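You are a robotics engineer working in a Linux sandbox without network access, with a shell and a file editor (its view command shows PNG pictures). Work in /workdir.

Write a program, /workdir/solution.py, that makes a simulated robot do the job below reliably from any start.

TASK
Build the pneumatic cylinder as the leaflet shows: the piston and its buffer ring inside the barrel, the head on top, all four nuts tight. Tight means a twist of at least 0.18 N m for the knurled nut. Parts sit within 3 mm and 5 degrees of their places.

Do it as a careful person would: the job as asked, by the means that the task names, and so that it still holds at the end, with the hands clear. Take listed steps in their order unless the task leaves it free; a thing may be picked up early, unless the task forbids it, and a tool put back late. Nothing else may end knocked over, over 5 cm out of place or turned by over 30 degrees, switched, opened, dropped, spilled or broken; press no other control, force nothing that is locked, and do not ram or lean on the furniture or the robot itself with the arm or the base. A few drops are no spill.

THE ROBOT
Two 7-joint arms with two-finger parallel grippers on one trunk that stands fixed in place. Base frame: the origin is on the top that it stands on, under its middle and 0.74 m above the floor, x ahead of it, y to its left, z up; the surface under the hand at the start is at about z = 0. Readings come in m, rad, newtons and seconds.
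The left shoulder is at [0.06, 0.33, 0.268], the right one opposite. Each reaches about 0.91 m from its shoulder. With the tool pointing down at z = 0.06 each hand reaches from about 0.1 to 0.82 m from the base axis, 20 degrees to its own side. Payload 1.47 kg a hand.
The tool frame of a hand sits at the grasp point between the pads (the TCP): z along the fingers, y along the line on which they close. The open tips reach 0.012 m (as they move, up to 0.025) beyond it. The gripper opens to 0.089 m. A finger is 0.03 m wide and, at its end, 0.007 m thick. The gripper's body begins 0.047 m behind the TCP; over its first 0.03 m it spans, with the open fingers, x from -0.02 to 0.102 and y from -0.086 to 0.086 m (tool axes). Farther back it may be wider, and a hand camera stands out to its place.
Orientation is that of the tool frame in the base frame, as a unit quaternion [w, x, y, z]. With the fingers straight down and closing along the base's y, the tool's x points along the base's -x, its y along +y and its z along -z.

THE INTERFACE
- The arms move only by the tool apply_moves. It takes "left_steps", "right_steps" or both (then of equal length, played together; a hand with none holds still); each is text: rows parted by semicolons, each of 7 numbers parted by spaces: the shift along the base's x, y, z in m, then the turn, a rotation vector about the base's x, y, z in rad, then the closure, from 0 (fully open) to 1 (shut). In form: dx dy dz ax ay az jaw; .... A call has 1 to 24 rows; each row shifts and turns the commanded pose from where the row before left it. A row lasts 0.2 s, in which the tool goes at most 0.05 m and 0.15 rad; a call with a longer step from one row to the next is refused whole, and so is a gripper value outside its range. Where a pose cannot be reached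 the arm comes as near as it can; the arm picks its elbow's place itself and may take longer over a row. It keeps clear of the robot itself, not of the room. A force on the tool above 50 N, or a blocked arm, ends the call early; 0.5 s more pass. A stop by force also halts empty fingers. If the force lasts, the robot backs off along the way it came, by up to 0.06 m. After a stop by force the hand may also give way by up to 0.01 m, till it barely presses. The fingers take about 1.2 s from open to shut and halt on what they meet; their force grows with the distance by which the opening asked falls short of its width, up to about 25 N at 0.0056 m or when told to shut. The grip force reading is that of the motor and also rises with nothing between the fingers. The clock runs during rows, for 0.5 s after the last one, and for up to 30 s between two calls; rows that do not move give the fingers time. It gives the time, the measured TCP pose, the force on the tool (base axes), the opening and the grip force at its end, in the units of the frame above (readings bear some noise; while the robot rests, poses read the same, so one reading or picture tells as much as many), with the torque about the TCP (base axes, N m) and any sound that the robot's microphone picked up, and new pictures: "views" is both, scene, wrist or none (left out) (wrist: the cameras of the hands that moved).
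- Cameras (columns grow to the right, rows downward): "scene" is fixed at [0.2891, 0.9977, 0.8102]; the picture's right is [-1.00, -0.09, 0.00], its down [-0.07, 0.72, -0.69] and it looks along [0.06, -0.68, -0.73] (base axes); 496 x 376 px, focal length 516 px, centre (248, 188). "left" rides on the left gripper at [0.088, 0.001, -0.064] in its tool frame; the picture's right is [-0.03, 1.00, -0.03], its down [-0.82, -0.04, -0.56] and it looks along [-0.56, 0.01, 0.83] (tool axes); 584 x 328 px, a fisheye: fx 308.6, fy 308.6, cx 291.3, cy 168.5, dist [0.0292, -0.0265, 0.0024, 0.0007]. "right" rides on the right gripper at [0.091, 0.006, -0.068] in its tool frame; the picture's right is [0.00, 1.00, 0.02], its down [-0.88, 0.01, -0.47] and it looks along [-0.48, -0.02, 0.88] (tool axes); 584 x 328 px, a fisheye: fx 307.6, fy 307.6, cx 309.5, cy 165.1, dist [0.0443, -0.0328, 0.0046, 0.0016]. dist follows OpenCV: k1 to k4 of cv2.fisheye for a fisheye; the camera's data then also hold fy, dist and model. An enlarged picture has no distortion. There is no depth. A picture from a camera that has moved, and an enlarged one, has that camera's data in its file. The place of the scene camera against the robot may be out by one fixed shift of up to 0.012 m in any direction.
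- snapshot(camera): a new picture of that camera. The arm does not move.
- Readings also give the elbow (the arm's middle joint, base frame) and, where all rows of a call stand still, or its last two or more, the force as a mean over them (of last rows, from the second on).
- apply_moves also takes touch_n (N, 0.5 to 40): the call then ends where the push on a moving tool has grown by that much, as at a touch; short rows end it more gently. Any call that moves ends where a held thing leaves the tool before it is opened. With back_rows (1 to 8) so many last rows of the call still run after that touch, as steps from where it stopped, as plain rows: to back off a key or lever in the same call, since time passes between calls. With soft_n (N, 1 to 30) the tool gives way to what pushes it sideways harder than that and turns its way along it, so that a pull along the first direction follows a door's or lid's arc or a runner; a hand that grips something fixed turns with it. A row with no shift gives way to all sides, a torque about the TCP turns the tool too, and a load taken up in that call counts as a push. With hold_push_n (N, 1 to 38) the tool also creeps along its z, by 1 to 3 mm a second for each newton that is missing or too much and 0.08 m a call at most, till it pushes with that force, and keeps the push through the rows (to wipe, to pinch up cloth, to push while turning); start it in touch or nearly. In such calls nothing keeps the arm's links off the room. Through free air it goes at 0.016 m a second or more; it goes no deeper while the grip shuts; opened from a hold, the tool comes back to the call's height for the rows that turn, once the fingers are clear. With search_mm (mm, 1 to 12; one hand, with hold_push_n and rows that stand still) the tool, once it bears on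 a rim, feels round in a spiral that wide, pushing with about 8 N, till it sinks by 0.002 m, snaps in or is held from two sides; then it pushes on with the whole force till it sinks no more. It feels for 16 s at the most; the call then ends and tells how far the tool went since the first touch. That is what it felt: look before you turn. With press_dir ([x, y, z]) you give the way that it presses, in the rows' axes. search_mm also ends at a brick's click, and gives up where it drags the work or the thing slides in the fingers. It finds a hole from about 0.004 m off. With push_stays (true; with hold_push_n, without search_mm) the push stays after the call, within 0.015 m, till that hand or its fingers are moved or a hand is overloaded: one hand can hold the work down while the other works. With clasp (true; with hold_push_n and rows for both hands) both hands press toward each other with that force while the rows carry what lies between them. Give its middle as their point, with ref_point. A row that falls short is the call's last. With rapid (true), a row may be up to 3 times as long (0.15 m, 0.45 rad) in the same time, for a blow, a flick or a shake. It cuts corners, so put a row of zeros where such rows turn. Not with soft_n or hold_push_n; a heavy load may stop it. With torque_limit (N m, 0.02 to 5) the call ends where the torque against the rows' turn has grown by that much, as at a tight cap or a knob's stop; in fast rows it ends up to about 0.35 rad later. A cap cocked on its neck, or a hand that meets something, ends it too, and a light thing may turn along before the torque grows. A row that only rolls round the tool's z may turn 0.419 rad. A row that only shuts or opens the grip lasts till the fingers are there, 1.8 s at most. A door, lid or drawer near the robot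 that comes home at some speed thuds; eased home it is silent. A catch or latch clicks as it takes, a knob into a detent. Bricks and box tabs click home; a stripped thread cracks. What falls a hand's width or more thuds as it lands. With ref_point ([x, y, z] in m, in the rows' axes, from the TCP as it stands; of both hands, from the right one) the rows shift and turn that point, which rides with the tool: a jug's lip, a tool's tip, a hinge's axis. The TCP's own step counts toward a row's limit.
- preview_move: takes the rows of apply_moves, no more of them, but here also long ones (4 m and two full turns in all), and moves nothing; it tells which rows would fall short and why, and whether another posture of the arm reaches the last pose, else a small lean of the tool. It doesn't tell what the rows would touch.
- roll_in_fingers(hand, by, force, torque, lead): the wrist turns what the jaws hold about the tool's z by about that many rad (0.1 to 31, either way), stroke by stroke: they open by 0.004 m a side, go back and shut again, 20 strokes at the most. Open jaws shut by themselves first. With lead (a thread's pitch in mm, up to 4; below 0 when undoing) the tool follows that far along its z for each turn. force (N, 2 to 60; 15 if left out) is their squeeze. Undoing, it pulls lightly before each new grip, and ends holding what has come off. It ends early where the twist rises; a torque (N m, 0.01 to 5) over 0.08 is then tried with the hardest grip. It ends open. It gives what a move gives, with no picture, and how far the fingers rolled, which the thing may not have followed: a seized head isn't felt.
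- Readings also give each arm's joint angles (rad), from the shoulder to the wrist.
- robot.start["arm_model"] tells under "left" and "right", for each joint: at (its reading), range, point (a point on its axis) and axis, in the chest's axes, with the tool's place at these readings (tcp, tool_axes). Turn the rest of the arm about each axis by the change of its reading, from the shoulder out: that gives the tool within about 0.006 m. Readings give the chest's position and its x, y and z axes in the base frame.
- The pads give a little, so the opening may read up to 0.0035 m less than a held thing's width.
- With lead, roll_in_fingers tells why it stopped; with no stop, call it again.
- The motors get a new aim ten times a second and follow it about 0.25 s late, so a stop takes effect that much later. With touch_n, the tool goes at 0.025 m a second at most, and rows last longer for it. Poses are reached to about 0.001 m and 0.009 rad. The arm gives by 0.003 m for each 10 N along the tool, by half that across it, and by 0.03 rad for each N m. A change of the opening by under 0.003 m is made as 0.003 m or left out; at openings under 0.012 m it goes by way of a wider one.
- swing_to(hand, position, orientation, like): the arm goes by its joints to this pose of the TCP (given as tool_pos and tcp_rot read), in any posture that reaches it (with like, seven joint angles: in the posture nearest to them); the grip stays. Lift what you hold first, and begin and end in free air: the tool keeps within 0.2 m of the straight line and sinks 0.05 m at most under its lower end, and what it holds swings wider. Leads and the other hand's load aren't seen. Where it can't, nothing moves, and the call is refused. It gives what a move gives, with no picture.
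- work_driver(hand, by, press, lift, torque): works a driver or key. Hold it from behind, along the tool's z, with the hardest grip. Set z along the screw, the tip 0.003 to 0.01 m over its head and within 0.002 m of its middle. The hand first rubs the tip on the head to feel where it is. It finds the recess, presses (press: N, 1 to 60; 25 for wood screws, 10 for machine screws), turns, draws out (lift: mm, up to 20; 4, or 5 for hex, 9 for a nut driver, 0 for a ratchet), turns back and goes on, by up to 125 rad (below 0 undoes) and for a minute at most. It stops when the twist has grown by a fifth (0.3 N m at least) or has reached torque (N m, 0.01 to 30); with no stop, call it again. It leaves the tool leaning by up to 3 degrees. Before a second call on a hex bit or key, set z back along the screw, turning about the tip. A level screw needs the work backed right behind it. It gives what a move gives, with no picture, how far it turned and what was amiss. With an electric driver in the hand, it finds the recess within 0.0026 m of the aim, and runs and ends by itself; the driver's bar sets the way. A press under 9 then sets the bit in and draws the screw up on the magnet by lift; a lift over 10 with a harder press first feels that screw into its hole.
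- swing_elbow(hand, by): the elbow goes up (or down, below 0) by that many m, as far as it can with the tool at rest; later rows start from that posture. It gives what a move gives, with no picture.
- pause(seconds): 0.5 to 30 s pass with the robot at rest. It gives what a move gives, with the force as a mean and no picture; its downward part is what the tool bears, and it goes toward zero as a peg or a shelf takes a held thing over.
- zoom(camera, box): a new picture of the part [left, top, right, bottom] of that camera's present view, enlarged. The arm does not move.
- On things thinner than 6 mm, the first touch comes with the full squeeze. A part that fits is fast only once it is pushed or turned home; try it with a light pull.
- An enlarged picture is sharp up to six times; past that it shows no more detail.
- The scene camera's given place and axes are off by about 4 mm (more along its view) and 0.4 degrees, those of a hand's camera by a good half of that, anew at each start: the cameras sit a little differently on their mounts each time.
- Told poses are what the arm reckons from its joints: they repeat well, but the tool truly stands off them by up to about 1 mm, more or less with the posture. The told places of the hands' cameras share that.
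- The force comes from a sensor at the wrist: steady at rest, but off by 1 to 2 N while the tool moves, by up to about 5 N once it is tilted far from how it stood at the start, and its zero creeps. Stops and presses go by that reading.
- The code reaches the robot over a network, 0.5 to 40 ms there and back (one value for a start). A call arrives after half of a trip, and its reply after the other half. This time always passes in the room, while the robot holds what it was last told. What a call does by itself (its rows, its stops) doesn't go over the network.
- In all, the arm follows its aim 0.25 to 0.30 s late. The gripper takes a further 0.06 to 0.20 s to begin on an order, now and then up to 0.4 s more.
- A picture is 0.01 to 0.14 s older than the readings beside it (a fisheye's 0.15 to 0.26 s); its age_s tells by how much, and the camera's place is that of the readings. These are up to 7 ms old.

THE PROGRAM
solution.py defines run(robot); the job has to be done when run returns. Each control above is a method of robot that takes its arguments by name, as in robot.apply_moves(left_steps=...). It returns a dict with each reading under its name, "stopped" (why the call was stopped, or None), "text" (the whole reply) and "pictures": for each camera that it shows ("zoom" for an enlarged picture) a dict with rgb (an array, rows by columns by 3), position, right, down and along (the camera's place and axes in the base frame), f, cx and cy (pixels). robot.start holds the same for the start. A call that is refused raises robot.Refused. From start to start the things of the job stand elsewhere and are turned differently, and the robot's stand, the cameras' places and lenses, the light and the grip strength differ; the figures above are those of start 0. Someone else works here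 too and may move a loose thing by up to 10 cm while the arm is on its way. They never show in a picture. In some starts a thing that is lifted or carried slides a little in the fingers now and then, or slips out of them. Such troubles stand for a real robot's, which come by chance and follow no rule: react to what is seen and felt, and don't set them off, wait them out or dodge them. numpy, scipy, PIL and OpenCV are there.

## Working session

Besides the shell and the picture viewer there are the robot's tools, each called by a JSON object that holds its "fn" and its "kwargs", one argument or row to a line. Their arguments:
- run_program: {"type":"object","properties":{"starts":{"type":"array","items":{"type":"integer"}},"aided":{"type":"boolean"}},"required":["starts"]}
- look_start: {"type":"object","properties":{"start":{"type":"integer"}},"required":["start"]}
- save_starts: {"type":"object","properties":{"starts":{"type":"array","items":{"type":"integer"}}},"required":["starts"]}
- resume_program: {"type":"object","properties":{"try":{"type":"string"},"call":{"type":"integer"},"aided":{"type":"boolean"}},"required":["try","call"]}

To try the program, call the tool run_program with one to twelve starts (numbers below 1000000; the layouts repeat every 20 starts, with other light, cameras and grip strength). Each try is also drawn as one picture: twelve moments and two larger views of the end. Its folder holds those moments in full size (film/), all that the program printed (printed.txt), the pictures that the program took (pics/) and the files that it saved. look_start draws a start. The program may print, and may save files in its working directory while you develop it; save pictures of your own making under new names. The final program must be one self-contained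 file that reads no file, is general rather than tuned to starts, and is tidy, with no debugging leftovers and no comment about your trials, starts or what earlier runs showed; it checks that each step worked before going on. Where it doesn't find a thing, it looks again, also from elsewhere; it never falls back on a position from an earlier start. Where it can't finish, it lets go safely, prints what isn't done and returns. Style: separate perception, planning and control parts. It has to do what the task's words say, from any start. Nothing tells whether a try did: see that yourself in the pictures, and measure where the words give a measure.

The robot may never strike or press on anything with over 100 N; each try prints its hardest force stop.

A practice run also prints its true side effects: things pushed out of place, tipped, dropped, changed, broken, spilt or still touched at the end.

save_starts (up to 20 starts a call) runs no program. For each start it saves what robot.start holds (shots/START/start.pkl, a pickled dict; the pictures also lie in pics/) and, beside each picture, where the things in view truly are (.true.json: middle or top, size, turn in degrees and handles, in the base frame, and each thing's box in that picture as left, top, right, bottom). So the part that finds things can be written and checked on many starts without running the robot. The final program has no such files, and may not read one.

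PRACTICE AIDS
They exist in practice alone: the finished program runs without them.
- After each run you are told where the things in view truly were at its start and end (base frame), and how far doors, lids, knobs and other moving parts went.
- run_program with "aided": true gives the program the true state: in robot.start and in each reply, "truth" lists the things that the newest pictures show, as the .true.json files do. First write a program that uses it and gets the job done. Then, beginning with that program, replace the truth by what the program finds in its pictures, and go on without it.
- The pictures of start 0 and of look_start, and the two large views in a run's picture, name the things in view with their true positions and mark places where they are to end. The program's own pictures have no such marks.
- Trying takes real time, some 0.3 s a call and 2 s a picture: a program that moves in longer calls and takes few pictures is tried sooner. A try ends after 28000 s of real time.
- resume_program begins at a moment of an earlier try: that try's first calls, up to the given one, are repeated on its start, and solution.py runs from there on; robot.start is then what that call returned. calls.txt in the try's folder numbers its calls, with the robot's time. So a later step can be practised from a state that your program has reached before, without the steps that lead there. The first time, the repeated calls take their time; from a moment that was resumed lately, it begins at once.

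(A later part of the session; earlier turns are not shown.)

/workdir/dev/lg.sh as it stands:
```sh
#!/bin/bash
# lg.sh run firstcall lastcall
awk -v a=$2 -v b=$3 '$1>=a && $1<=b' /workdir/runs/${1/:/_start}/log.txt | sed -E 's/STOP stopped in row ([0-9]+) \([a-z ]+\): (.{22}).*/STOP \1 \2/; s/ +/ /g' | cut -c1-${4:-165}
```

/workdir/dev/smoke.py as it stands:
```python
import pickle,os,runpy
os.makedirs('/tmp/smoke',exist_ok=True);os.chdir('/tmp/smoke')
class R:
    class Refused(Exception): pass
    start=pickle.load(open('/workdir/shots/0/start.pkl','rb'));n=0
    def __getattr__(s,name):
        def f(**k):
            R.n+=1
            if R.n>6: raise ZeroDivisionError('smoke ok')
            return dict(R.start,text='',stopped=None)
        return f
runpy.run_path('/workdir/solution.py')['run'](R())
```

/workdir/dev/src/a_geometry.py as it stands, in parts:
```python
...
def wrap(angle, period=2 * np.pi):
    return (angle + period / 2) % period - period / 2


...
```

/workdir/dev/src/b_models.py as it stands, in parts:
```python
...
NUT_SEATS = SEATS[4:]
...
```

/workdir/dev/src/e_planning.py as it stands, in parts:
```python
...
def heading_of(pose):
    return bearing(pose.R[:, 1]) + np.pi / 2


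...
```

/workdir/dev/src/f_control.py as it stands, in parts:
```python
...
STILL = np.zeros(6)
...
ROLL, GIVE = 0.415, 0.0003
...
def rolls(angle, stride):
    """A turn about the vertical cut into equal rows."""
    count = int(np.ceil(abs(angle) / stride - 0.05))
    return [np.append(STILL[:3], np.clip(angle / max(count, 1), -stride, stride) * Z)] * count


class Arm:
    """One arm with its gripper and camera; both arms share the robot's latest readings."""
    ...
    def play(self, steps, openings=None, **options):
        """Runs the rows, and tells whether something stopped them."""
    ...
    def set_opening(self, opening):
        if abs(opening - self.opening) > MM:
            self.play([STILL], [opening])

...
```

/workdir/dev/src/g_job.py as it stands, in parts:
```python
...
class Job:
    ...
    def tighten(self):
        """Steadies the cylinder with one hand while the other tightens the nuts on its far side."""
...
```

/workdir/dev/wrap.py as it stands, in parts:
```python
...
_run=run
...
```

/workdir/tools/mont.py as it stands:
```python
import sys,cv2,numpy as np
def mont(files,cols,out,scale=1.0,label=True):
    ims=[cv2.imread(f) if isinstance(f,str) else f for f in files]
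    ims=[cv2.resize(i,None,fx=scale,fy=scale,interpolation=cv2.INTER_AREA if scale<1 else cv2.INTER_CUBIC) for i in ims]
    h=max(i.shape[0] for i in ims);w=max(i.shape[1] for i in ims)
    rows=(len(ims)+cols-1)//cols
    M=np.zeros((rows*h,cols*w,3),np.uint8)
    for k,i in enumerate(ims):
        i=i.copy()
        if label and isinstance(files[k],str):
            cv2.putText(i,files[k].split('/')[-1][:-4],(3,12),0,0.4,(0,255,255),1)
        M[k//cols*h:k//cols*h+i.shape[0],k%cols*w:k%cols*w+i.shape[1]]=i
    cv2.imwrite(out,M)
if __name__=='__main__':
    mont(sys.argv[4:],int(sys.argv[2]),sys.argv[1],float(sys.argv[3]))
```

```bash
cd /workdir && cat dev/wrap.py dev/state.py dev/load.py && ls runs | tail -20 && df -h . | tail -1
```

```text
import pickle,traceback,time,builtins
np.set_printoptions(precision=3,suppress=True,linewidth=200)
class Rec:
    def __init__(s,robot):
        s.r=robot;s.start=robot.start;s.Refused=robot.Refused;s.calls=[];s.job=None;s.t=robot.start.get('t',0);s.f=open('log.txt','w');s.marks=[];s.n0=FIRST
    def log(s,*a): print('%d %.0f'%(len(s.calls)+s.n0,s.t),*a,file=s.f,flush=True)
    def __getattr__(s,name):
        def call(**kw):
            r=getattr(s.r,name)(**kw);s.t=r.get('t',s.t)
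            e=dict(name=name,kw=kw,reply={k:v for k,v in r.items() if k!='pictures'},pics={k:{a:b for a,b in p.items() if a!='rgb'} for k,p in r.get('pictures',{}).items()})
            if e['pics'] and s.job: e['state']=get_state(s.job);e['readings']={k:v for k,v in s.job.arms[0].readings.items() if k not in('pictures','truth','text')}
            s.calls.append(e)
            if name=='apply_moves':
                h='left' if 'left_steps' in kw else 'right';rows=np.array([list(map(float,x.split())) for x in kw[h+'_steps'].split(';')]);P=Pose(r[h+'_tool_pos'],Rotation.from_quat(np.roll(r[h+'_tcp_rot'],-1)).as_matrix())
                s.log('   mv',h[0],len(rows),'d %.1f %.1f %.1f'%tuple(rows[:,:3].sum(0)*1e3),*['%s=%s'%kv for kv in kw.items() if 'steps' not in kv[0]],'-> %.1f %.1f %.1f h%.3f p%.3f'%(*(P.p*1e3),wrap(heading_of(P)),pitch_of(P)),'j7 %.2f'%r[h+'_joint angles'][6],'F',*r[h+'_contact_force'],'T',r[h+'_torque'][2],'g %.1f'%(r[h+'_finger_gap']*1e3),'STOP '+r['stopped'][:110] if r['stopped'] else '','REACH' if 'out of reach' in r['text'] else '',*['NOTE '+l[:150] for l in r['text'].split('\n') if not l.startswith(('left','right','chest','t:','stopped'))])
            elif name=='preview_move' and 'short' in r['text']: s.log('   PREVIEW',r['text'][:230])
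            return r
        return call
def _trace(rec):
    G=globals();depth=[0]
    def wrapf(owner,name,fmt,quiet=False):
        f=G[name] if owner is None else getattr(owner,name)
        def g(*a,**k):
            depth[0]+=quiet
            try: r=f(*a,**k)
            finally: depth[0]-=quiet
            if not depth[0]:
                m=fmt(a,r)
                if m: rec.log('  '+name,m)
            return r
        G.__setitem__(name,g) if owner is None else setattr(owner,name,g)
    def d(a,b): return 'moved %.1f %.1f %.1f'%tuple((b.pose.p-a.pose.p)*1e3)
    wrapf(None,'confirm',lambda a,r:'%s %s score %.2f'%(tstr(r[0]),d(a[0],r[0]),r[1]))
    wrapf(None,'recognise',lambda a,r:'%s score %.2f'%(tstr(r[0]),r[1]),True)
    wrapf(None,'locate_held',lambda a,r:'%s slid %s turn %s q %.2f'%(a[0].kind,np.round((r[0].pose.p-a[0].pose.p)@a[1].R*1e3,1),np.round(np.degrees(rotation_vector(r[0].pose.R@a[0].pose.R.T)@a[1].R),1),r[1]))
    wrapf(None,'seat_gap',lambda a,r:'%s %.1f'%(a[1][0],r*1e3))
    wrapf(None,'find_perched',lambda a,r:'%s score %.2f'%(tstr(r[0]),r[1]),True)
    wrapf(Arm,'swing_to',lambda a,r:'SWING %s %s'%(a[0].pose.p,a[0].readings['text'][-200:]))
    wrapf(None,'mounting',lambda a,r:'q %.2f'%r[1])
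    wrapf(Scene,'recheck',lambda a,r:'GONE '+tstr(a[1]) if r is None else 'CHANGED %s %s'%(tstr(r),d(a[1],r)) if norm(r.pose.p-a[1].pose.p)>.004 else '',True)
    wrapf(Scene,'gauge',lambda a,r:'%s bench %.1f scale %.4f %s'%(r,a[0].bench*1e3,a[0].scale,tstr(a[0].base)))
    wrapf(Job,'approach',lambda a,r:'%s: %s cost %.2f pitch %.2f'%(a[2],r.arm.hand,r.cost,pitch_of(r.pose)))
    def enter(name):
        f=getattr(Job,name)
        def g(self,*a,**k):
            rec.log('>',name,*[x for x in a if isinstance(x,(str,float))],*[SEATS.index(x) for x in a if isinstance(x,tuple) and x in SEATS]);rec.marks.append((len(rec.calls)+rec.n0,name,get_state(self)))
            try: return f(self,*a,**k)
            except Mishap as m:
                if not hasattr(m,'seen'): m.seen=1;rec.log('MISHAP',m)
                raise
        setattr(Job,name,g)
    for n in TRACED:
        if hasattr(Job,n): enter(n)
    init=Job.__init__
    def i2(self,robot): init(self,robot);rec.job=self
    Job.__init__=i2
TRACED='gauge station_base fit finish tighten survey set_down grip_nut recover inspect leave'.split()
_run=run
def run(robot):
    rec=Rec(robot);_trace(rec);t0=time.time()
    try: main(rec)
    except Exception: print(traceback.format_exc()[-420:])
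    finally:
        rec.log('END cpu %.0f real %.0f'%(time.process_time(),time.time()-t0))
        pickle.dump(dict(calls=rec.calls,marks=rec.marks,first=FIRST,truth0=robot.start.get('truth')),open('rec.pkl','wb'))
def main(rec): _run(rec)
def _p(p): return (p.p.tolist(),p.R.tolist())
def _P(p): return Pose(p[0],np.array(p[1]))
def _t(t): return t and (t.kind,_p(t.pose),float(t.scale),[SEATS.index(s) for s in t.fitted])
def _T(t): return t and Thing(t[0],_P(t[1]),t[2],tuple(SEATS[k] for k in t[3]))
def get_state(job):
    S=job.scene
    return dict(bench=float(S.bench),scale=float(S.scale),sized=S.sized,leaflet=_t(S.leaflet),things=[_t(t) for t in S.things],fitted=[SEATS.index(s) for s in S.fitted],in_hand=S.in_hand,loose=[SEATS.index(s) for s in job.loose],
      arms=[dict(opening=float(a.opening),load=_t(a.load),grasp=a.grasp and (float(a.grasp.width),a.grasp.point.tolist()),way_out=a.way_out and [w.tolist() for w in a.way_out],told=_p(a.told_mount),err=_p(a.mount_error),
        lens={k:(np.array(v).tolist()) for k,v in a.lens.items() if k!='rgb'}) for a in job.arms])
def set_state(robot,st):
    start=dict(robot.start);start['pictures']={h:dict(a['lens'],rgb=np.zeros((328,584,3))) for h,a in zip(SIDES,st['arms'])}
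    robot.start=start;job=Job(robot);S=job.scene
    S.bench,S.scale,S.sized,S.in_hand=st['bench'],st['scale'],st['sized'],st['in_hand'];S.leaflet=_T(st['leaflet']);S.things=[_T(t) for t in st['things']];S.fitted=tuple(SEATS[k] for k in st['fitted']);job.loose=[SEATS[k] for k in st['loose']]
    for a,s in zip(job.arms,st['arms']):
        a.opening=s['opening'];a.load=_T(s['load']);a.grasp=s['grasp'] and Grasp(None,None,s['grasp'][0],None,np.array(s['grasp'][1]),0);a.way_out=s['way_out'] and tuple(map(np.array,s['way_out']));a.told_mount=_P(s['told']);a.mount_error=_P(s['err'])
    return job
def tstr(t): return '%s[%.1f %.1f %.1f y%.1f t%.1f]'%(t.kind,*(t.pose.p*1e3),np.degrees(bearing(t.pose.R[:,0])),np.degrees(t.tilt)) if t else 'None'
import sys,glob,pickle,time,types
sys.path.insert(0,'/workdir/tools')
from mont import mont
for _f in sorted(glob.glob('/workdir/dev/src/*.py')): exec(compile(open(_f).read(),_f,'exec'),globals())
np.set_printoptions(precision=3,suppress=True,linewidth=170)
def truth(r):
    T={}
    for t in r['truth']: T.setdefault(t['name'].split()[-1],[]).append(t)
    return T
def mkpic(p,corr=None):
    tool=Pose(p['tp'],p['tR']);pose=told_pose(p)
    if corr is not None: pose=pose@corr
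    rs=[s.placed(tool) for s in finger_solids(p['gap'])]+TRUNK
    for h,(tp,tR,q) in p.get('both',{}).items():
        rs+=link_solids(h,Pose(tp,tR))
        if h!=p['hand']: rs+=[s.placed(Pose(tp,tR)) for s in hand_solids(.089)]
    q=Picture(p,pose,rs);q.tool=tool;q.gap=p['gap'];return q
def draw(pic,solids,others=[],k=1,reach=.001,im=None):
    if im is None: im=cv2.resize(np.ascontiguousarray(pic.rgb[...,::-1]),None,fx=k,fy=k,interpolation=cv2.INTER_CUBIC)
    m=EdgeMatch(pic,solids,others,reach)
    good=m.strength*ramp(abs(m.misses)/(.3*MM+m.pixel),1.6,.8)
    for (u,v),g in zip(pic.project(m.points)*k-.5,good): cv2.circle(im,(int(u*16),int(v*16)),14,(0,255,0) if g>.5 else (0,0,255),-1,cv2.LINE_AA,4)
    return im
def survey_pics(f):
    P=pickle.load(open(f,'rb'));pics=[]
    for h in SIDES:
        fp=[mkpic(P[k]) for k in P if k.startswith(h+'finger') and not k.endswith('s1')]
        for p in fp: p.robot_solids=[];p.pose=p.tool.inverse()@p.pose
        m,q=mounting(fp[0].pose,fp,fp[0].gap)
        pics+=[mkpic(P[h+str(k)],fp[0].pose.inverse()@m) for k in range(3)]
    name=f.split('start')[1].split('/')[0]
    return name,pics,truth({'truth':pickle.load(open('/workdir/dev/layouts.pkl','rb'))[int(name)%20]})
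SURVEY_FILES=sorted(glob.glob('/workdir/runs/01[24]_start*/pics.pkl'))
023_start12
023_start13
023_start2
023_start8
024_start13
025_start13
026_start0
026_start10
026_start14
026_start16
026_start3
026_start5
026_start6
026_start7
027_start0
027_start10
027_start3
027_start5
027_start6
027_start7
/dev/vda        252G  3.0G   79G   4% /
```

```bash
cd /workdir && cat > dev/m5.py <<'EOF'
PATIENCE=4
def main(rec):
    build=Job.build
    def b(self):
        build(self);print('built at %.0f s'%rec.t)
        out=[]
        def undo(arm,start,sweep,opening):
            arm.set_opening(opening);arm.play(rolls(-1.2,ROLL));h=heading_of(arm.pose)
            turn=[STILL]+rolls(1.0,.03);arm.play(turn[:24],[0]*24,torque_limit=.18)
            out.append('%s %.2f'%('held' if 'torque' in (arm.readings['stopped'] or '') else 'TURNED',wrap(heading_of(arm.pose)-h)));return True
        Arm.tighten=undo;self.loose=list(NUT_SEATS)
        while self.loose: self.tighten()
        print('undo',out)
    Job.build=b
    _run(rec)
EOF
export OMP_NUM_THREADS=1; python dev/build.py dev dev/m5.py && python dev/smoke.py | tail -2
```

```text
2074 lines
ZeroDivisionError: smoke ok
```

{"fn": "run_program", "kwargs": {
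  "starts": [4,9,11,12,15,17],
  "aided": true
}}

```text
start 4: the program ran to its end; ended at 555 s after 311 calls; force stops 0; side effects: none; picture: runs/028_start4/film.png
truly, at the start (base frame, m): cylinder base middle [0.134, -0.197, 0.046], turned -38.0 degrees; cylinder barrel middle [0.458, -0.365, 0.025], turned -141.0 degrees; piston middle [0.106, 0.112, 0.042], turned 29.0 degrees; buffer ring middle [0.321, 0.118, -0.002], turned -71.0 degrees; cylinder head middle [0.382, 0.208, 0.006], turned -58.0 degrees; knurled nut middle [0.347, -0.067, 0.003], turned 152.0 degrees; knurled nut middle [0.296, -0.321, 0.003], turned 5.0 degrees; knurled nut middle [0.308, -0.166, 0.003], turned -123.0 degrees; knurled nut middle [0.319, -0.236, 0.003], turned 50.0 degrees; cylinder leaflet middle [0.544, -0.058, 0.117], turned -94.0 degrees
truly, at the end (base frame, m): cylinder base middle [0.232, 0.008, 0.046], turned -145.0 degrees; cylinder barrel middle [0.238, 0.0, 0.047], turned -109.0 degrees; piston middle [0.238, 0.0, 0.07], turned 43.0 degrees; buffer ring middle [0.237, 0.0, 0.041], turned -37.0 degrees; cylinder head middle [0.238, 0.0, 0.093], turned -56.0 degrees; knurled nut middle [0.244, 0.038, 0.108], turned 36.0 degrees; knurled nut middle [0.35, -0.125, 0.002], turned -176.0 degrees; knurled nut middle [0.2, 0.007, 0.107], turned -21.0 degrees; knurled nut middle [0.231, -0.037, 0.107], turned -180.0 degrees
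Trying again: the nut slipped out of the fingers.
Trying again: no hand can reach the nut.
Trying again: no hand can reach the nut.
Trying again: no hand can reach the nut.
Not finished, as a step failed too often. Parts not fitted: nut. Nuts not tight: 4.

start 9: the program ran to its end; ended at 1097 s after 573 calls; force stops 0; side effects: none; picture: runs/028_start9/film.png
truly, at the start (base frame, m): cylinder base middle [0.214, 0.039, 0.05], turned 84.0 degrees; cylinder barrel middle [0.275, -0.426, 0.028], turned -6.0 degrees; piston middle [0.188, -0.056, 0.046], turned -153.0 degrees; buffer ring middle [0.318, 0.036, -0.001], turned -157.0 degrees; cylinder head middle [0.271, 0.284, 0.008], turned 40.0 degrees; knurled nut middle [0.322, -0.147, 0.004], turned 167.0 degrees; knurled nut middle [0.228, -0.222, 0.004], turned 141.0 degrees; knurled nut middle [0.262, -0.173, 0.004], turned 4.0 degrees; knurled nut middle [0.289, -0.106, 0.004], turned -2.0 degrees; cylinder leaflet middle [0.513, 0.023, 0.115], turned -87.0 degrees
truly, at the end (base frame, m): cylinder base middle [0.213, 0.125, 0.05], turned -166.0 degrees; cylinder barrel middle [0.216, 0.116, 0.051], turned 173.0 degrees; piston middle [0.216, 0.117, 0.075], turned -111.0 degrees; buffer ring middle [0.216, 0.117, 0.045], turned -123.0 degrees; cylinder head middle [0.216, 0.117, 0.099], turned 14.0 degrees; knurled nut middle [0.181, 0.136, 0.113], turned 27.0 degrees; knurled nut middle [0.236, 0.15, 0.113], turned -147.0 degrees; knurled nut middle [0.25, 0.096, 0.114], turned -30.0 degrees; knurled nut middle [0.195, 0.082, 0.114], turned 124.0 degrees
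Trying again: the barrel slipped out of the fingers.
Trying again: the nut slipped out of the fingers.
Trying again: the nut slipped out of the fingers.
Trying again: the nut did not catch the thread.
Trying again: no hand can reach the nut.
Trying again: no hand can reach the nut.
Trying again: no hand can reach the nut.
Not finished, as a step failed too often. Parts not fitted: none. Nuts not tight: 2.

start 11: the program ran to its end; ended at 290 s after 184 calls; force stops 0; side effects: none; picture: runs/028_start11/film.png
truly, at the start (base frame, m): cylinder base middle [0.343, 0.133, 0.055], turned -140.0 degrees; cylinder barrel middle [0.404, 0.606, 0.034], turned -165.0 degrees; piston middle [0.057, 0.138, 0.052], turned -36.0 degrees; buffer ring middle [0.504, 0.299, 0.006], turned -139.0 degrees; cylinder head middle [0.252, 0.401, 0.014], turned -170.0 degrees; knurled nut middle [0.195, 0.277, 0.011], turned -145.0 degrees; knurled nut middle [0.273, 0.158, 0.011], turned 66.0 degrees; knurled nut middle [0.174, 0.016, 0.011], turned -164.0 degrees; knurled nut middle [0.261, 0.238, 0.011], turned 34.0 degrees; cylinder leaflet middle [0.623, 0.105, 0.124], turned -127.0 degrees
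truly, at the end (base frame, m): cylinder base middle [0.296, 0.041, 0.055], turned 179.0 degrees; cylinder barrel middle [0.296, 0.031, 0.057], turned 152.0 degrees; piston middle [0.297, 0.031, 0.08], turned 53.0 degrees; buffer ring middle [0.351, 0.106, 0.014], turned 9.0 degrees; cylinder head middle [0.252, 0.401, 0.014], turned -170.0 degrees; knurled nut middle [0.195, 0.277, 0.011], turned -145.0 degrees; knurled nut middle [0.273, 0.158, 0.011], turned 66.0 degrees; knurled nut middle [0.174, 0.016, 0.011], turned -164.0 degrees; knurled nut middle [0.261, 0.238, 0.011], turned 34.0 degrees
Trying again: the barrel did not go down onto its seat.
Trying again: the ring slipped out of the fingers.
Trying again: no hand can reach a free place.
Trying again: no hand can reach a free place.
Trying again: no hand can reach a free place.
Not finished, as a step failed too often. Parts not fitted: ring, head, nut, nut, nut, nut. Nuts not tight: 4.

start 12: the program ran to its end; ended at 841 s after 442 calls; force stops 0; side effects: none; picture: runs/028_start12/film.png
truly, at the start (base frame, m): cylinder base middle [0.363, 0.22, 0.054], turned -66.0 degrees; cylinder barrel middle [0.475, 0.385, 0.033], turned 67.0 degrees; piston middle [0.207, 0.129, 0.05], turned -48.0 degrees; buffer ring middle [0.338, 0.082, 0.004], turned -44.0 degrees; cylinder head middle [0.578, 0.353, 0.013], turned -124.0 degrees; knurled nut middle [0.322, 0.329, 0.01], turned -138.0 degrees; knurled nut middle [0.237, 0.261, 0.01], turned -168.0 degrees; knurled nut middle [0.232, -0.216, 0.01], turned -105.0 degrees; knurled nut middle [0.256, -0.001, 0.01], turned 108.0 degrees; cylinder leaflet middle [0.469, -0.016, 0.125], turned -135.0 degrees
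truly, at the end (base frame, m): cylinder base middle [0.302, 0.131, 0.054], turned 54.0 degrees; cylinder barrel middle [0.295, 0.136, 0.055], turned -151.0 degrees; piston middle [0.295, 0.137, 0.078], turned 154.0 degrees; buffer ring middle [0.294, 0.137, 0.049], turned 111.0 degrees; cylinder head middle [0.295, 0.137, 0.101], turned -36.0 degrees; knurled nut middle [0.333, 0.142, 0.115], turned -7.0 degrees; knurled nut middle [0.257, 0.13, 0.117], turned -153.0 degrees; knurled nut middle [0.289, 0.175, 0.116], turned -12.0 degrees; knurled nut middle [0.301, 0.098, 0.116], turned 170.0 degrees
Trying again: no hand can reach the nut.
Trying again: the fingers missed the nut.
Trying again: the fingers missed the nut.
Not finished, as a step failed too often. Parts not fitted: none. Nuts not tight: 1.

start 15: the program ran to its end; ended at 742 s after 446 calls; force stops 0; side effects: none; picture: runs/028_start15/film.png
truly, at the start (base frame, m): cylinder base middle [0.371, 0.474, 0.052], turned 22.0 degrees; cylinder barrel middle [0.318, 0.091, 0.03], turned 158.0 degrees; piston middle [0.12, -0.136, 0.048], turned -21.0 degrees; buffer ring middle [0.493, 0.322, -0.001], turned 125.0 degrees; cylinder head middle [0.393, 0.26, 0.009], turned -121.0 degrees; knurled nut middle [0.195, 0.07, 0.005], turned -142.0 degrees; knurled nut middle [0.381, 0.117, 0.005], turned -66.0 degrees; knurled nut middle [0.308, 0.232, 0.005], turned 132.0 degrees; knurled nut middle [0.206, 0.145, 0.005], turned 163.0 degrees; cylinder leaflet middle [0.529, -0.038, 0.134], turned -136.0 degrees
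truly, at the end (base frame, m): cylinder base middle [0.21, -0.056, 0.052], turned -78.0 degrees; cylinder barrel middle [0.22, -0.054, 0.053], turned -176.0 degrees; piston middle [0.22, -0.054, 0.078], turned 1.0 degrees; buffer ring middle [0.22, -0.055, 0.047], turned 136.0 degrees; cylinder head middle [0.22, -0.054, 0.102], turned -169.0 degrees; knurled nut middle [0.197, -0.088, 0.119], turned -113.0 degrees; knurled nut middle [0.254, -0.077, 0.117], turned 170.0 degrees; knurled nut middle [0.242, -0.02, 0.118], turned -104.0 degrees; knurled nut middle [0.185, -0.032, 0.118], turned -11.0 degrees
Trying again: no hand can reach the tie rods.
Trying again: no hand can reach the tie rods.
Trying again: no hand can reach the tie rods.
Not finished, as a step failed too often. Parts not fitted: none. Nuts not tight: 2.

start 17: the program ran to its end; ended at 396 s after 241 calls; force stops 0; side effects: none; picture: runs/028_start17/film.png
truly, at the start (base frame, m): cylinder base middle [0.16, 0.15, 0.055], turned -92.0 degrees; cylinder barrel middle [0.206, 0.002, 0.033], turned 127.0 degrees; piston middle [0.255, -0.254, 0.051], turned 163.0 degrees; buffer ring middle [0.427, 0.282, 0.003], turned 44.0 degrees; cylinder head middle [0.265, 0.378, 0.012], turned -91.0 degrees; knurled nut middle [0.328, 0.05, 0.009], turned 95.0 degrees; knurled nut middle [0.18, -0.285, 0.009], turned 98.0 degrees; knurled nut middle [0.203, -0.371, 0.009], turned -167.0 degrees; knurled nut middle [0.131, -0.102, 0.009], turned -31.0 degrees; cylinder leaflet middle [0.494, -0.003, 0.118], turned -93.0 degrees
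truly, at the end (base frame, m): cylinder base middle [0.161, 0.149, 0.055], turned -92.0 degrees; cylinder barrel middle [0.171, 0.149, 0.057], turned 151.0 degrees; piston middle [0.171, 0.149, 0.081], turned -122.0 degrees; buffer ring middle [0.171, 0.149, 0.05], turned 137.0 degrees; cylinder head middle [0.171, 0.149, 0.106], turned -92.0 degrees; knurled nut middle [0.328, 0.05, 0.009], turned 95.0 degrees; knurled nut middle [0.18, -0.285, 0.009], turned 98.0 degrees; knurled nut middle [0.203, -0.371, 0.009], turned -167.0 degrees; knurled nut middle [0.25, -0.016, 0.009], turned -41.0 degrees
Trying again: the ring is not where it was.
Trying again: no hand can reach the base.
Trying again: no hand can reach the base.
Trying again: no hand can reach the base.
Trying again: no hand can reach the base.
Not finished, as a step failed too often. Parts not fitted: nut, nut, nut, nut. Nuts not tight: 4.
```

```bash
cd /workdir && for s in 17 15 12 9; do echo "== $s"; n=$(grep -m1 "MISHAP no hand" runs/028_start$s/log.txt | cut -d' ' -f1); grep -B14 -m1 "MISHAP no hand" runs/028_start$s/log.txt | sed -E 's/ +/ /g' | cut -c1-200 | awk '!/PREVIEW/ || c++<2'; grep -c PREVIEW runs/028_start$s/log.txt; done
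```

```text
== 17
176 302 confirm base[170.5 149.7 -4.9 y88.2 t0.0] moved 0.1 0.0 0.0 score 0.87
176 302 seat_gap head 0.0
176 302 > fit 4
178 310 mv l 24 d 88.9 369.6 224.2 -> 259.5 520.1 419.2 h-0.002 p0.450 j7 -0.34 F 0.6 0.3 0.2 T -0.01 g 35.8 
179 311 mv l 1 d 0.0 0.0 0.0 -> 259.8 519.9 419.0 h-0.002 p0.448 j7 -0.34 F 0.3 0.1 -0.1 T 0.01 g 35.8 
180 312 mv r 1 d 0.0 0.0 0.0 -> 260.5 -519.5 419.9 h-0.003 p0.452 j7 -0.90 F -0.3 0.2 -0.6 T -0.01 g 45.1 
182 318 mv r 24 d -104.0 410.6 -231.8 -> 156.0 -109.4 187.7 h-0.261 p0.002 j7 0.54 F -0.1 0.0 -0.6 T 0.0 g 45.1 
183 320 mv r 6 d -26.0 7.2 -111.3 -> 130.0 -101.5 76.6 h-0.261 p0.000 j7 1.02 F -0.1 0.7 -0.4 T 0.0 g 45.1 
183 320 approach the nut: right cost 0.69 pitch 0.00
186 320 confirm nut[130.6 -102.5 -5.0 y-0.1 t0.0] moved 0.1 -0.8 -0.3 score 0.90
187 321 mv r 1 d 0.0 -1.0 0.0 -> 130.8 -102.9 76.6 h-0.261 p0.000 j7 1.01 F -0.7 -0.1 -0.7 T 0.0 g 45.1 
188 324 mv r 12 d 0.0 0.0 -42.8 touch_n=5 -> 130.8 -102.8 34.0 h-0.261 p0.000 j7 1.14 F -0.1 0.4 -0.8 T 0.0 g 45.1 
189 326 mv r 1 d 0.0 0.0 0.0 -> 130.8 -102.9 34.0 h-0.261 p0.000 j7 1.14 F -0.3 0.3 -0.7 T 0.01 g 27.2 
190 327 mv r 2 d 0.0 0.0 15.0 -> 130.8 -103.0 48.6 h-0.261 p0.000 j7 1.13 F -0.2 0.2 -1.2 T -0.01 g 27.2 
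190 327 MISHAP no hand can reach the base
0
== 15
411 715 swing_to SWING [ 0.261 -0.519 0.419] les: [-0.525, -0.941, -0.278, 2.309, 0.072, 1.412, -0.731]
right_elbow: [-0.126, -0.2392, 0.4821]
chest position: [-0.0001, 0.0, 0.2679]
chest axes: [[1.0, 0.0, 0.0], [0.0, 1.0, 0.0], [0.0, 0.0, 1.0]]
413 721 mv l 24 d 121.9 -474.8 -188.5 -> 382.4 45.8 230.4 h0.438 p0.081 j7 0.69 F 0.3 0.0 0.1 T 0.01 g 34.4 
414 723 mv l 8 d -144.5 -88.2 -37.7 -> 237.3 -42.3 192.5 h0.524 p0.001 j7 1.02 F 0.5 0.0 0.0 T 0.01 g 34.4 
414 723 approach a place from which to see the base: left cost 1.71 pitch 0.00
415 723 confirm base[220.1 -54.4 -7.0 y-78.1 t0.0] moved -0.2 -1.5 -0.3 score 0.76
415 723 > tighten
416 723 PREVIEW left hand would fall short: row 9, 10, 11 (row 9: the arm would meet the robot's body; short by 0.001 m and 0.07 rad; another posture of the arm reaches the last pose)
417 723 PREVIEW left hand would fall short: row 9, 10 (row 9: the arm would meet the robot's body; short by 0.002 m and 0.07 rad; another posture of the arm reaches the last pose)
420 723 MISHAP no hand can reach the tie rods
65
== 12
366 722 mv r 1 d 0.0 0.0 0.0 -> 300.2 98.7 146.0 h2.477 p-0.003 j7 -0.69 F 0.7 0.5 -0.7 T -0.02 g 31.8 
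367 724 mv r 2 d 0.0 0.0 0.0 -> 300.0 98.8 146.4 h3.140 p0.000 j7 -1.33 F 0.3 0.4 -0.9 T 0.0 g 31.8 
368 726 mv r 13 d 0.0 0.0 0.0 torque_limit=0.27 -> 300.2 98.5 146.1 h2.765 p-0.000 j7 -0.97 F 1.0 0.4 -0.6 T -0.14 g 25.5 STOP stopped in row 5 (right hand): the torque grew by the amount asked; the c
369 727 mv r 1 d 0.0 0.0 0.0 -> 300.2 98.5 146.1 h2.768 p-0.000 j7 -0.97 F 0.9 0.4 -1.0 T -0.02 g 31.5 
370 727 mv r 1 d 0.0 0.0 0.0 -> 300.8 98.0 145.9 h3.134 p-0.002 j7 -1.32 F 1.3 0.8 -1.2 T -0.01 g 31.5 
371 730 mv r 13 d 0.0 0.0 0.0 torque_limit=0.26142857142857145 -> 300.4 98.3 146.3 h2.688 p-0.001 j7 -0.90 F 1.0 0.3 -0.8 T -0.13 g 25.5 STOP stopped in row 6 (right hand): the torque grew by the amou
372 731 mv r 1 d 0.0 0.0 0.0 -> 299.1 98.6 146.5 h2.698 p-0.003 j7 -0.90 F 1.1 0.7 -1.1 T -0.01 g 32.9 
373 732 mv r 3 d 0.0 0.0 38.1 -> 300.1 98.3 184.1 h2.698 p-0.003 j7 -0.93 F 0.7 0.6 -1.1 T -0.01 g 32.9 
373 732 > grip_nut 7
374 732 PREVIEW right hand would fall short: row 9, 11 (row 9: joint 1 at its end (1 is at the shoulder); short by 0.003 m and 0.052 rad; another posture of the arm reaches the last pose)
375 732 PREVIEW right hand would fall short: row 11 (row 11: joint 1 at its end (1 is at the shoulder); short by 0.036 m and 0.017 rad; another posture of the arm reaches the last pose)
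378 732 MISHAP no hand can reach the nut
10
== 9
531 1029 mv l 2 d 0.0 0.0 0.0 -> 260.4 519.6 419.8 h0.000 p0.446 j7 -0.11 F -1.2 0.2 0.3 T -0.02 g 33.6 
532 1030 mv r 1 d 0.0 0.0 0.0 -> 223.2 86.8 48.1 h-1.386 p-0.747 j7 0.59 F 0.0 -0.4 -0.2 T 0.03 g 76.0 
533 1032 mv r 5 d 11.5 -54.5 59.8 -> 234.5 31.7 107.6 h-1.388 p-0.747 j7 0.93 F 0.0 -0.2 -0.2 T 0.03 g 76.0 
533 1032 > finish
535 1036 mv r 17 d -0.7 76.2 83.5 -> 232.9 108.2 190.8 h-0.520 p0.004 j7 1.74 F 0.2 -0.3 0.2 T 0.0 g 76.0 
535 1036 approach a place from which to see the base: right cost 1.21 pitch 0.00
536 1036 confirm base[216.1 116.5 -8.6 y-165.8 t0.0] moved -0.4 -1.4 0.1 score 0.82
536 1036 > tighten
538 1041 mv r 18 d 70.2 30.3 -83.2 -> 302.8 137.6 107.7 h0.251 p-0.756 j7 0.74 F 0.0 -1.6 0.2 T -0.16 g 76.0 
538 1041 approach the tie rods: right cost 2.41 pitch -0.75
539 1042 mv r 1 d 0.0 0.9 0.0 -> 303.0 139.1 107.8 h0.251 p-0.753 j7 0.74 F 0.1 -1.4 0.0 T -0.15 g 76.0 
540 1047 mv r 20 d -52.9 -13.4 -58.5 touch_n=6 -> 251.2 125.5 49.3 h0.251 p-0.753 j7 0.71 F -0.1 -1.5 0.1 T -0.14 g 76.0 
541 1048 mv r 1 d 0.0 0.0 0.0 -> 251.2 125.5 49.4 h0.248 p-0.751 j7 0.71 F 1.3 1.0 0.1 T -0.14 g 62.3 
541 1048 > grip_nut 4
541 1048 MISHAP no hand can reach the nut
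0
```

```bash
cd /workdir && dev/lg.sh 028:15 372 411 190 | awk '!/PREVIEW/ || c++<6' | grep -v "^$" | tail -42
```

```text
372 703 PREVIEW right hand would fall short: row 1 (row 1: the arm would meet the robot's body; short by 0.089 m and 0.0 rad; another posture of the arm reaches the last pose)
373 703 PREVIEW right hand would fall short: row 1 (row 1: the arm would meet the robot's body; short by 0.089 m and 0.0 rad; another posture of the arm reaches the last pose)
374 703 PREVIEW right hand would fall short: row 1 (row 1: the arm would meet the robot's body; short by 0.089 m and 0.0 rad; another posture of the arm reaches the last pose)
375 703 PREVIEW right hand would fall short: row 1 (row 1: the arm would meet the robot's body; short by 0.089 m and 0.0 rad; another posture of the arm reaches the last pose)
376 703 PREVIEW right hand would fall short: row 1 (row 1: the arm would meet the robot's body; short by 0.089 m and 0.0 rad; another posture of the arm reaches the last pose)
377 703 PREVIEW right hand would fall short: row 1 (row 1: the arm would meet the robot's body; short by 0.089 m and 0.0 rad; another posture of the arm reaches the last pose)
410 712 mv r 15 d 0.0 0.0 331.9 -> 232.2 -121.5 89.4 h-1.416 p-0.747 j7 0.82 F -0.8 0.9 0.1 T -0.08 g 77.9 REACH
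411 715 swing_to SWING [ 0.261 -0.519 0.419] les: [-0.525, -0.941, -0.278, 2.309, 0.072, 1.412, -0.731]
```

```bash
cd /workdir && python - <<'EOF'
import pickle,numpy as np
np.set_printoptions(precision=4,suppress=True,linewidth=170)
s=pickle.load(open('shots/0/start.pkl','rb'))
for h in('left','right'):
    m=s['arm_model'][h]
    print(h,{k:v for k,v in m.items() if k!='joints'} if isinstance(m,dict) else '')
    for j in m['joints']: print(j)
EOF
```

```text
left {'at': [-1.00444, -0.38572, 0.43075, 2.11604, 0.16092, 1.38125, 2.50821], 'range': [[-3.05433, 3.05433], [-2.02458, 2.05949], [-3.05433, 3.05433], [-0.05236, 3.15905], [-3.05433, 3.05433], [-1.65806, 3.10669], [-3.05433, 3.05433]], 'point': [[0.06, 0.33, 0.0], [0.06, 0.33, 0.0], [0.0008, 0.237, 0.2715], [0.0431, 0.2625, 0.2895], [0.3333, 0.4599, 0.3002], [0.3333, 0.4599, 0.3002], [0.3947, 0.5048, 0.2032]], 'axis': [[0.0, 0.0, -1.0], [-0.8439, 0.5366, 0.0], [0.2019, 0.3175, -0.9265], [-0.5592, 0.814, 0.1571], [-0.7922, -0.5806, 0.1881], [-0.5912, 0.8066, -0.0003], [-0.0004, 0.0, 1.0]], 'slides': [False, False, False, False, False, False, False], 'tcp': [0.3947, 0.5048, 0.0534], 'tool_axes': [[-1.0, 0.0009, -0.0004], [0.0009, 1.0, 0.0], [0.0004, 0.0, -1.0]]}Traceback (most recent call last):
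  File "<stdin>", line 7, in <module>
KeyError: 'joints'
```

```bash
cd /workdir && grep -nE "> |approach|MISHAP" runs/028_start15/log.txt | sed -E 's/ +/ /g' | cut -d: -f2- | awk '$1>315 && $1<372' | cut -c1-100; dev/lg.sh 028:15 362 371 170; python - <<'EOF'
import pickle,numpy as np
s=pickle.load(open('shots/0/start.pkl','rb'))
print(s['arm_model']['right'])
R=pickle.load(open('runs/028_start15/rec.pkl','rb'))
last=None
for i,c in enumerate(R['calls']):
    q=c['reply'].get('right_joint angles')
    if q and (last is None or np.abs(np.array(q)-last).max()>.35) and c['name']=='apply_moves' and 'torque_limit' not in c['kw']:
        print(i+1,q,np.round(c['reply']['right_tool_pos'],2),c['reply']['right_elbow']);last=np.array(q)
EOF
```

```text
317 621 mv l 1 d -1.0 0.0 -18.9 -> 243.1 -18.2 170.3 h0.990 p0.001 j7 1.29 F 0.4 0.1 0.0 T 0.01 g 34
318 623 mv l 8 d 0.0 0.0 -22.3 touch_n=4 -> 242.9 -18.1 147.5 h0.988 p0.003 j7 1.31 F 0.3 0.0 0.1 T 
319 625 mv l 1 d 0.0 0.0 0.0 -> 243.0 -18.1 147.5 h0.990 p0.001 j7 1.31 F 0.1 0.0 0.2 T 0.03 g 27.9 
320 626 mv l 11 d 0.0 0.0 0.0 torque_limit=0.12 -> 243.0 -18.0 147.2 h-0.614 p0.000 j7 -0.11 F -0.1 
321 627 mv l 1 d 0.0 0.0 0.0 -> 243.0 -18.0 147.2 h-0.614 p0.000 j7 -0.11 F 0.4 0.1 -0.1 T 0.01 g 33
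322 629 mv l 4 d 0.0 0.0 0.0 -> 243.0 -18.2 147.0 h0.994 p0.004 j7 1.32 F 0.2 0.1 0.0 T 0.0 g 33.6 
323 636 mv l 13 d 0.0 0.0 0.0 torque_limit=0.27 -> 242.8 -17.9 146.8 h-0.505 p0.001 j7 -0.01 F 0.3 0
324 640 mv l 17 d 0.0 0.0 1.2 torque_limit=0.12 -> 242.8 -18.3 149.5 h0.158 p0.003 j7 0.56 F -0.4 0.
325 642 mv l 1 d 0.0 0.0 0.0 -> 243.1 -18.2 148.3 h0.160 p0.003 j7 0.57 F 0.4 0.0 0.1 T 0.01 g 33.2 
326 643 mv l 2 d 0.0 0.0 0.0 -> 243.5 -17.8 148.6 h0.999 p0.005 j7 1.32 F 0.2 0.0 -0.4 T 0.01 g 33.2
327 645 mv l 13 d 0.0 0.0 0.0 torque_limit=0.26142857142857145 -> 243.5 -18.1 148.4 h0.584 p0.002 j7
328 647 mv l 1 d 0.0 0.0 0.0 -> 243.5 -18.1 148.4 h0.587 p0.002 j7 0.94 F 0.2 0.1 -0.2 T 0.01 g 33.6
329 648 mv l 1 d 0.0 0.0 0.0 -> 244.2 -18.1 148.3 h0.992 p0.002 j7 1.31 F -0.1 -0.3 0.3 T 0.0 g 33.6
330 650 mv l 13 d 0.0 0.0 0.0 torque_limit=0.2528571428571429 -> 243.7 -18.2 148.0 h0.489 p0.001 j7 
331 651 mv l 1 d 0.0 0.0 0.0 -> 243.7 -18.3 148.0 h0.491 p0.001 j7 0.86 F 0.3 0.2 0.1 T 0.01 g 34.4 
332 652 mv l 3 d 0.0 0.0 39.8 -> 244.4 -17.9 187.7 h0.491 p0.001 j7 0.89 F 0.1 0.1 -0.2 T 0.01 g 34.
332 652 > grip_nut 6
334 655 mv l 8 d -57.8 -11.7 0.3 -> 186.2 -30.0 188.0 h0.847 p0.001 j7 1.32 F 0.3 0.1 -0.1 T 0.01 g 
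334 655 approach the nut: left cost 1.14 pitch 0.00
335 656 mv l 1 d 0.0 0.0 0.0 -> 186.3 -30.0 188.0 h0.847 p0.001 j7 1.32 F 0.4 0.1 -0.1 T 0.01 g 34.4
337 657 mv l 1 d 0.0 0.0 -18.2 -> 186.4 -29.3 170.0 h0.847 p0.002 j7 1.30 F 0.3 0.0 0.0 T 0.01 g 34.
338 657 mv l 1 d 0.0 -1.1 0.0 -> 186.3 -30.3 170.0 h0.847 p0.001 j7 1.30 F 0.4 0.0 -0.1 T 0.01 g 34.
339 660 mv l 8 d 0.0 0.0 -22.2 touch_n=4 -> 186.2 -30.5 147.8 h0.847 p0.001 j7 1.29 F 0.2 0.0 0.1 T 
340 661 mv l 1 d 0.0 0.0 0.0 -> 185.7 -30.0 147.7 h0.847 p0.002 j7 1.29 F -1.7 1.8 0.5 T 0.0 g 27.3 
341 664 mv l 11 d 0.0 0.0 0.0 torque_limit=0.12 -> 185.7 -29.9 146.4 h2.971 p0.004 j7 -2.34 F -3.5 3
342 669 mv l 23 d 0.0 0.0 1.7 torque_limit=0.12 -> 185.6 -30.1 148.7 h-0.002 p0.004 j7 0.52 F -0.3 0
343 670 mv l 1 d 0.0 0.0 0.0 -> 185.6 -30.1 148.7 h0.006 p0.004 j7 0.53 F 0.3 0.2 -0.4 T 0.01 g 33.6
344 671 mv l 2 d 0.0 0.0 0.0 -> 185.4 -30.0 148.5 h0.836 p0.003 j7 1.28 F 0.5 0.2 0.1 T 0.01 g 33.6 
345 676 mv l 13 d 0.0 0.0 0.0 torque_limit=0.27 -> 185.8 -30.4 148.3 h-0.664 p0.009 j7 -0.07 F 0.3 -
346 680 mv l 17 d 0.0 0.0 0.0 torque_limit=0.12 -> 185.7 -30.3 148.2 h-0.845 p0.009 j7 -0.22 F -0.1 
347 681 mv l 1 d 0.0 0.0 0.0 -> 185.8 -30.4 148.1 h-0.843 p0.009 j7 -0.22 F 0.2 0.3 -0.2 T 0.01 g 33
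348 683 mv l 5 d 0.0 0.0 0.0 -> 186.0 -30.6 148.0 h0.847 p0.012 j7 1.30 F 0.6 0.2 0.0 T 0.02 g 33.6 
349 686 mv l 13 d 0.0 0.0 0.0 torque_limit=0.26142857142857145 -> 185.9 -30.6 147.9 h0.142 p0.010 j7
350 687 mv l 1 d 0.0 0.0 0.0 -> 186.0 -30.6 147.9 h0.152 p0.010 j7 0.66 F 0.4 0.2 -0.1 T 0.01 g 33.6
351 688 mv l 2 d 0.0 0.0 0.0 -> 186.3 -30.4 147.9 h0.843 p0.012 j7 1.29 F 0.4 -0.1 -0.1 T 0.01 g 33.
352 690 mv l 13 d 0.0 0.0 0.0 torque_limit=0.2528571428571429 -> 186.1 -30.6 147.8 h0.595 p0.013 j7 
353 691 mv l 1 d 0.0 0.0 0.0 -> 186.1 -30.6 147.8 h0.597 p0.013 j7 1.07 F 0.3 0.3 -0.2 T 0.01 g 34.4
354 692 mv l 3 d 0.0 0.0 40.2 -> 186.2 -30.2 188.5 h0.595 p0.013 j7 1.09 F 0.4 0.3 -0.3 T 0.01 g 34.
356 698 mv l 24 d 199.0 440.1 192.9 -> 385.2 410.3 381.0 h0.255 p0.269 j7 -0.35 F -0.1 0.4 -0.5 T 0.
357 701 mv l 8 d -125.2 110.2 38.6 -> 260.1 520.1 419.1 h0.003 p0.452 j7 -0.94 F 0.2 -0.2 -0.6 T 0.0
358 702 mv r 1 d 0.0 0.0 0.0 -> 226.4 -87.8 51.4 h-1.416 p-0.749 j7 0.58 F -0.6 1.0 0.5 T -0.06 g 77
359 703 mv r 5 d 9.6 -53.7 58.5 -> 232.1 -122.0 88.1 h-1.417 p-0.749 j7 0.81 F -0.9 0.6 0.1 T -0.1 g
359 703 > finish
362 703 PREVIEW right hand would fall short: row 1 (row 1: the arm would meet the robot's body; short by 0.089 m and 0.0 rad; another posture of the arm reaches the last 
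363 703 PREVIEW right hand would fall short: row 1 (row 1: the arm would meet the robot's body; short by 0.089 m and 0.0 rad; another posture of the arm reaches the last 
364 703 PREVIEW right hand would fall short: row 1 (row 1: the arm would meet the robot's body; short by 0.089 m and 0.0 rad; another posture of the arm reaches the last 
365 703 PREVIEW right hand would fall short: row 1 (row 1: the arm would meet the robot's body; short by 0.089 m and 0.0 rad; another posture of the arm reaches the last 
366 703 PREVIEW right hand would fall short: row 1 (row 1: the arm would meet the robot's body; short by 0.089 m and 0.0 rad; another posture of the arm reaches the last 
367 703 PREVIEW right hand would fall short: row 1 (row 1: the arm would meet the robot's body; short by 0.089 m and 0.0 rad; another posture of the arm reaches the last 
368 703 PREVIEW right hand would fall short: row 1 (row 1: the arm would meet the robot's body; short by 0.089 m and 0.0 rad; another posture of the arm reaches the last 
369 703 PREVIEW right hand would fall short: row 1 (row 1: the arm would meet the robot's body; short by 0.089 m and 0.0 rad; another posture of the arm reaches the last 
370 703 PREVIEW right hand would fall short: row 1 (row 1: the arm would meet the robot's body; short by 0.089 m and 0.0 rad; another posture of the arm reaches the last 
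371 703 PREVIEW right hand would fall short: row 1 (row 1: the arm would meet the robot's body; short by 0.089 m and 0.0 rad; another posture of the arm reaches the last 
{'at': [0.78714, 0.07941, 0.0747, 1.67168, -0.00593, 1.39085, -2.27835], 'range': [[-3.05433, 3.05433], [-2.02458, 2.05949], [-3.05433, 3.05433], [-0.05236, 3.15905], [-3.05433, 3.05433], [-1.65806, 3.10669], [-3.05433, 3.05433]], 'point': [[0.06, -0.33, 0.0], [0.06, -0.33, 0.0], [0.0764, -0.3135, 0.2921], [0.1105, -0.2738, 0.288], [0.339, -0.0076, 0.3029], [0.339, -0.0076, 0.3029], [0.3885, 0.0501, 0.2058]], 'axis': [[0.0, 0.0, 1.0], [-0.7083, 0.7059, 0.0], [0.0561, 0.0562, 0.9968], [-0.7588, 0.6513, 0.0059], [0.6399, 0.7473, -0.1791], [-0.7596, 0.6505, 0.0], [-0.0001, -0.0001, -1.0]], 'slides': [False, False, False, False, False, False, False], 'tcp': [0.3884, 0.0501, 0.056], 'tool_axes': [[-1.0, 0.0007, 0.0001], [0.0007, 1.0, -0.0001], [-0.0001, -0.0001, -1.0]]}
2 [0.578, 0.204, 0.166, 1.478, -0.033, 1.461, -2.398] [0.46 0.02 0.34] [0.148, -0.2631, 0.544]
5 [0.199, -0.436, -0.063, 1.908, -0.028, 1.67, -1.168] [ 0.39 -0.29  0.42] [-0.0139, -0.3481, 0.5561]
6 [-0.246, -0.71, -0.311, 2.166, -0.028, 1.354, -0.515] [ 0.34 -0.52  0.42] [-0.093, -0.3079, 0.5227]
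12 [-0.098, -0.737, 0.318, 2.26, 0.133, 1.103, 0.166] [ 0.42 -0.22  0.42] [-0.0981, -0.2979, 0.519]
18 [-0.01, -0.747, 0.412, 2.079, 0.229, 1.614, 0.346] [ 0.3  -0.15  0.42] [-0.1041, -0.307, 0.5157]
24 [-0.332, -0.993, -0.365, 2.307, -0.058, 1.412, -0.599] [ 0.26 -0.52  0.42] [-0.153, -0.2771, 0.469]
81 [0.286, -1.285, 0.688, 2.843, 0.653, 1.52, 0.738] [ 0.15 -0.14  0.19] [-0.2081, -0.374, 0.39]
88 [0.798, -0.981, 0.627, 3.075, 0.602, 1.038, 1.107] [ 0.12 -0.14  0.1 ] [-0.116, -0.4662, 0.466]
93 [0.611, -0.539, 0.384, 2.47, 0.211, 1.189, 0.555] [ 0.22 -0.04  0.24] [-0.0401, -0.3762, 0.5449]
97 [0.604, -0.374, 0.463, 2.679, 0.23, 0.817, 0.571] [ 0.22 -0.05  0.13] [-0.005, -0.347, 0.5581]
101 [0.607, -0.541, 0.391, 2.489, 0.218, 1.168, 0.552] [ 0.22 -0.05  0.23] [-0.0409, -0.376, 0.5442]
104 [0.0, -1.011, -0.394, 2.332, -0.215, 1.377, -0.311] [ 0.3  -0.49  0.41] [-0.1619, -0.35, 0.465]
305 [-0.178, -0.717, 0.063, 2.688, 0.75, 1.485, 1.066] [ 0.29 -0.2   0.26] [-0.09, -0.2999, 0.523]
306 [0.007, -0.66, 0.309, 3.065, 1.162, 1.066, 0.857] [ 0.24 -0.14  0.11] [-0.0799, -0.315, 0.53]
310 [0.293, -0.232, 0.384, 2.979, 1.646, 0.724, 0.578] [ 0.23 -0.09  0.05] [0.0351, -0.317, 0.5638]
413 [-0.525, -0.941, -0.278, 2.307, 0.072, 1.412, -0.731] [ 0.26 -0.52  0.42] [-0.126, -0.2392, 0.4821]
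```

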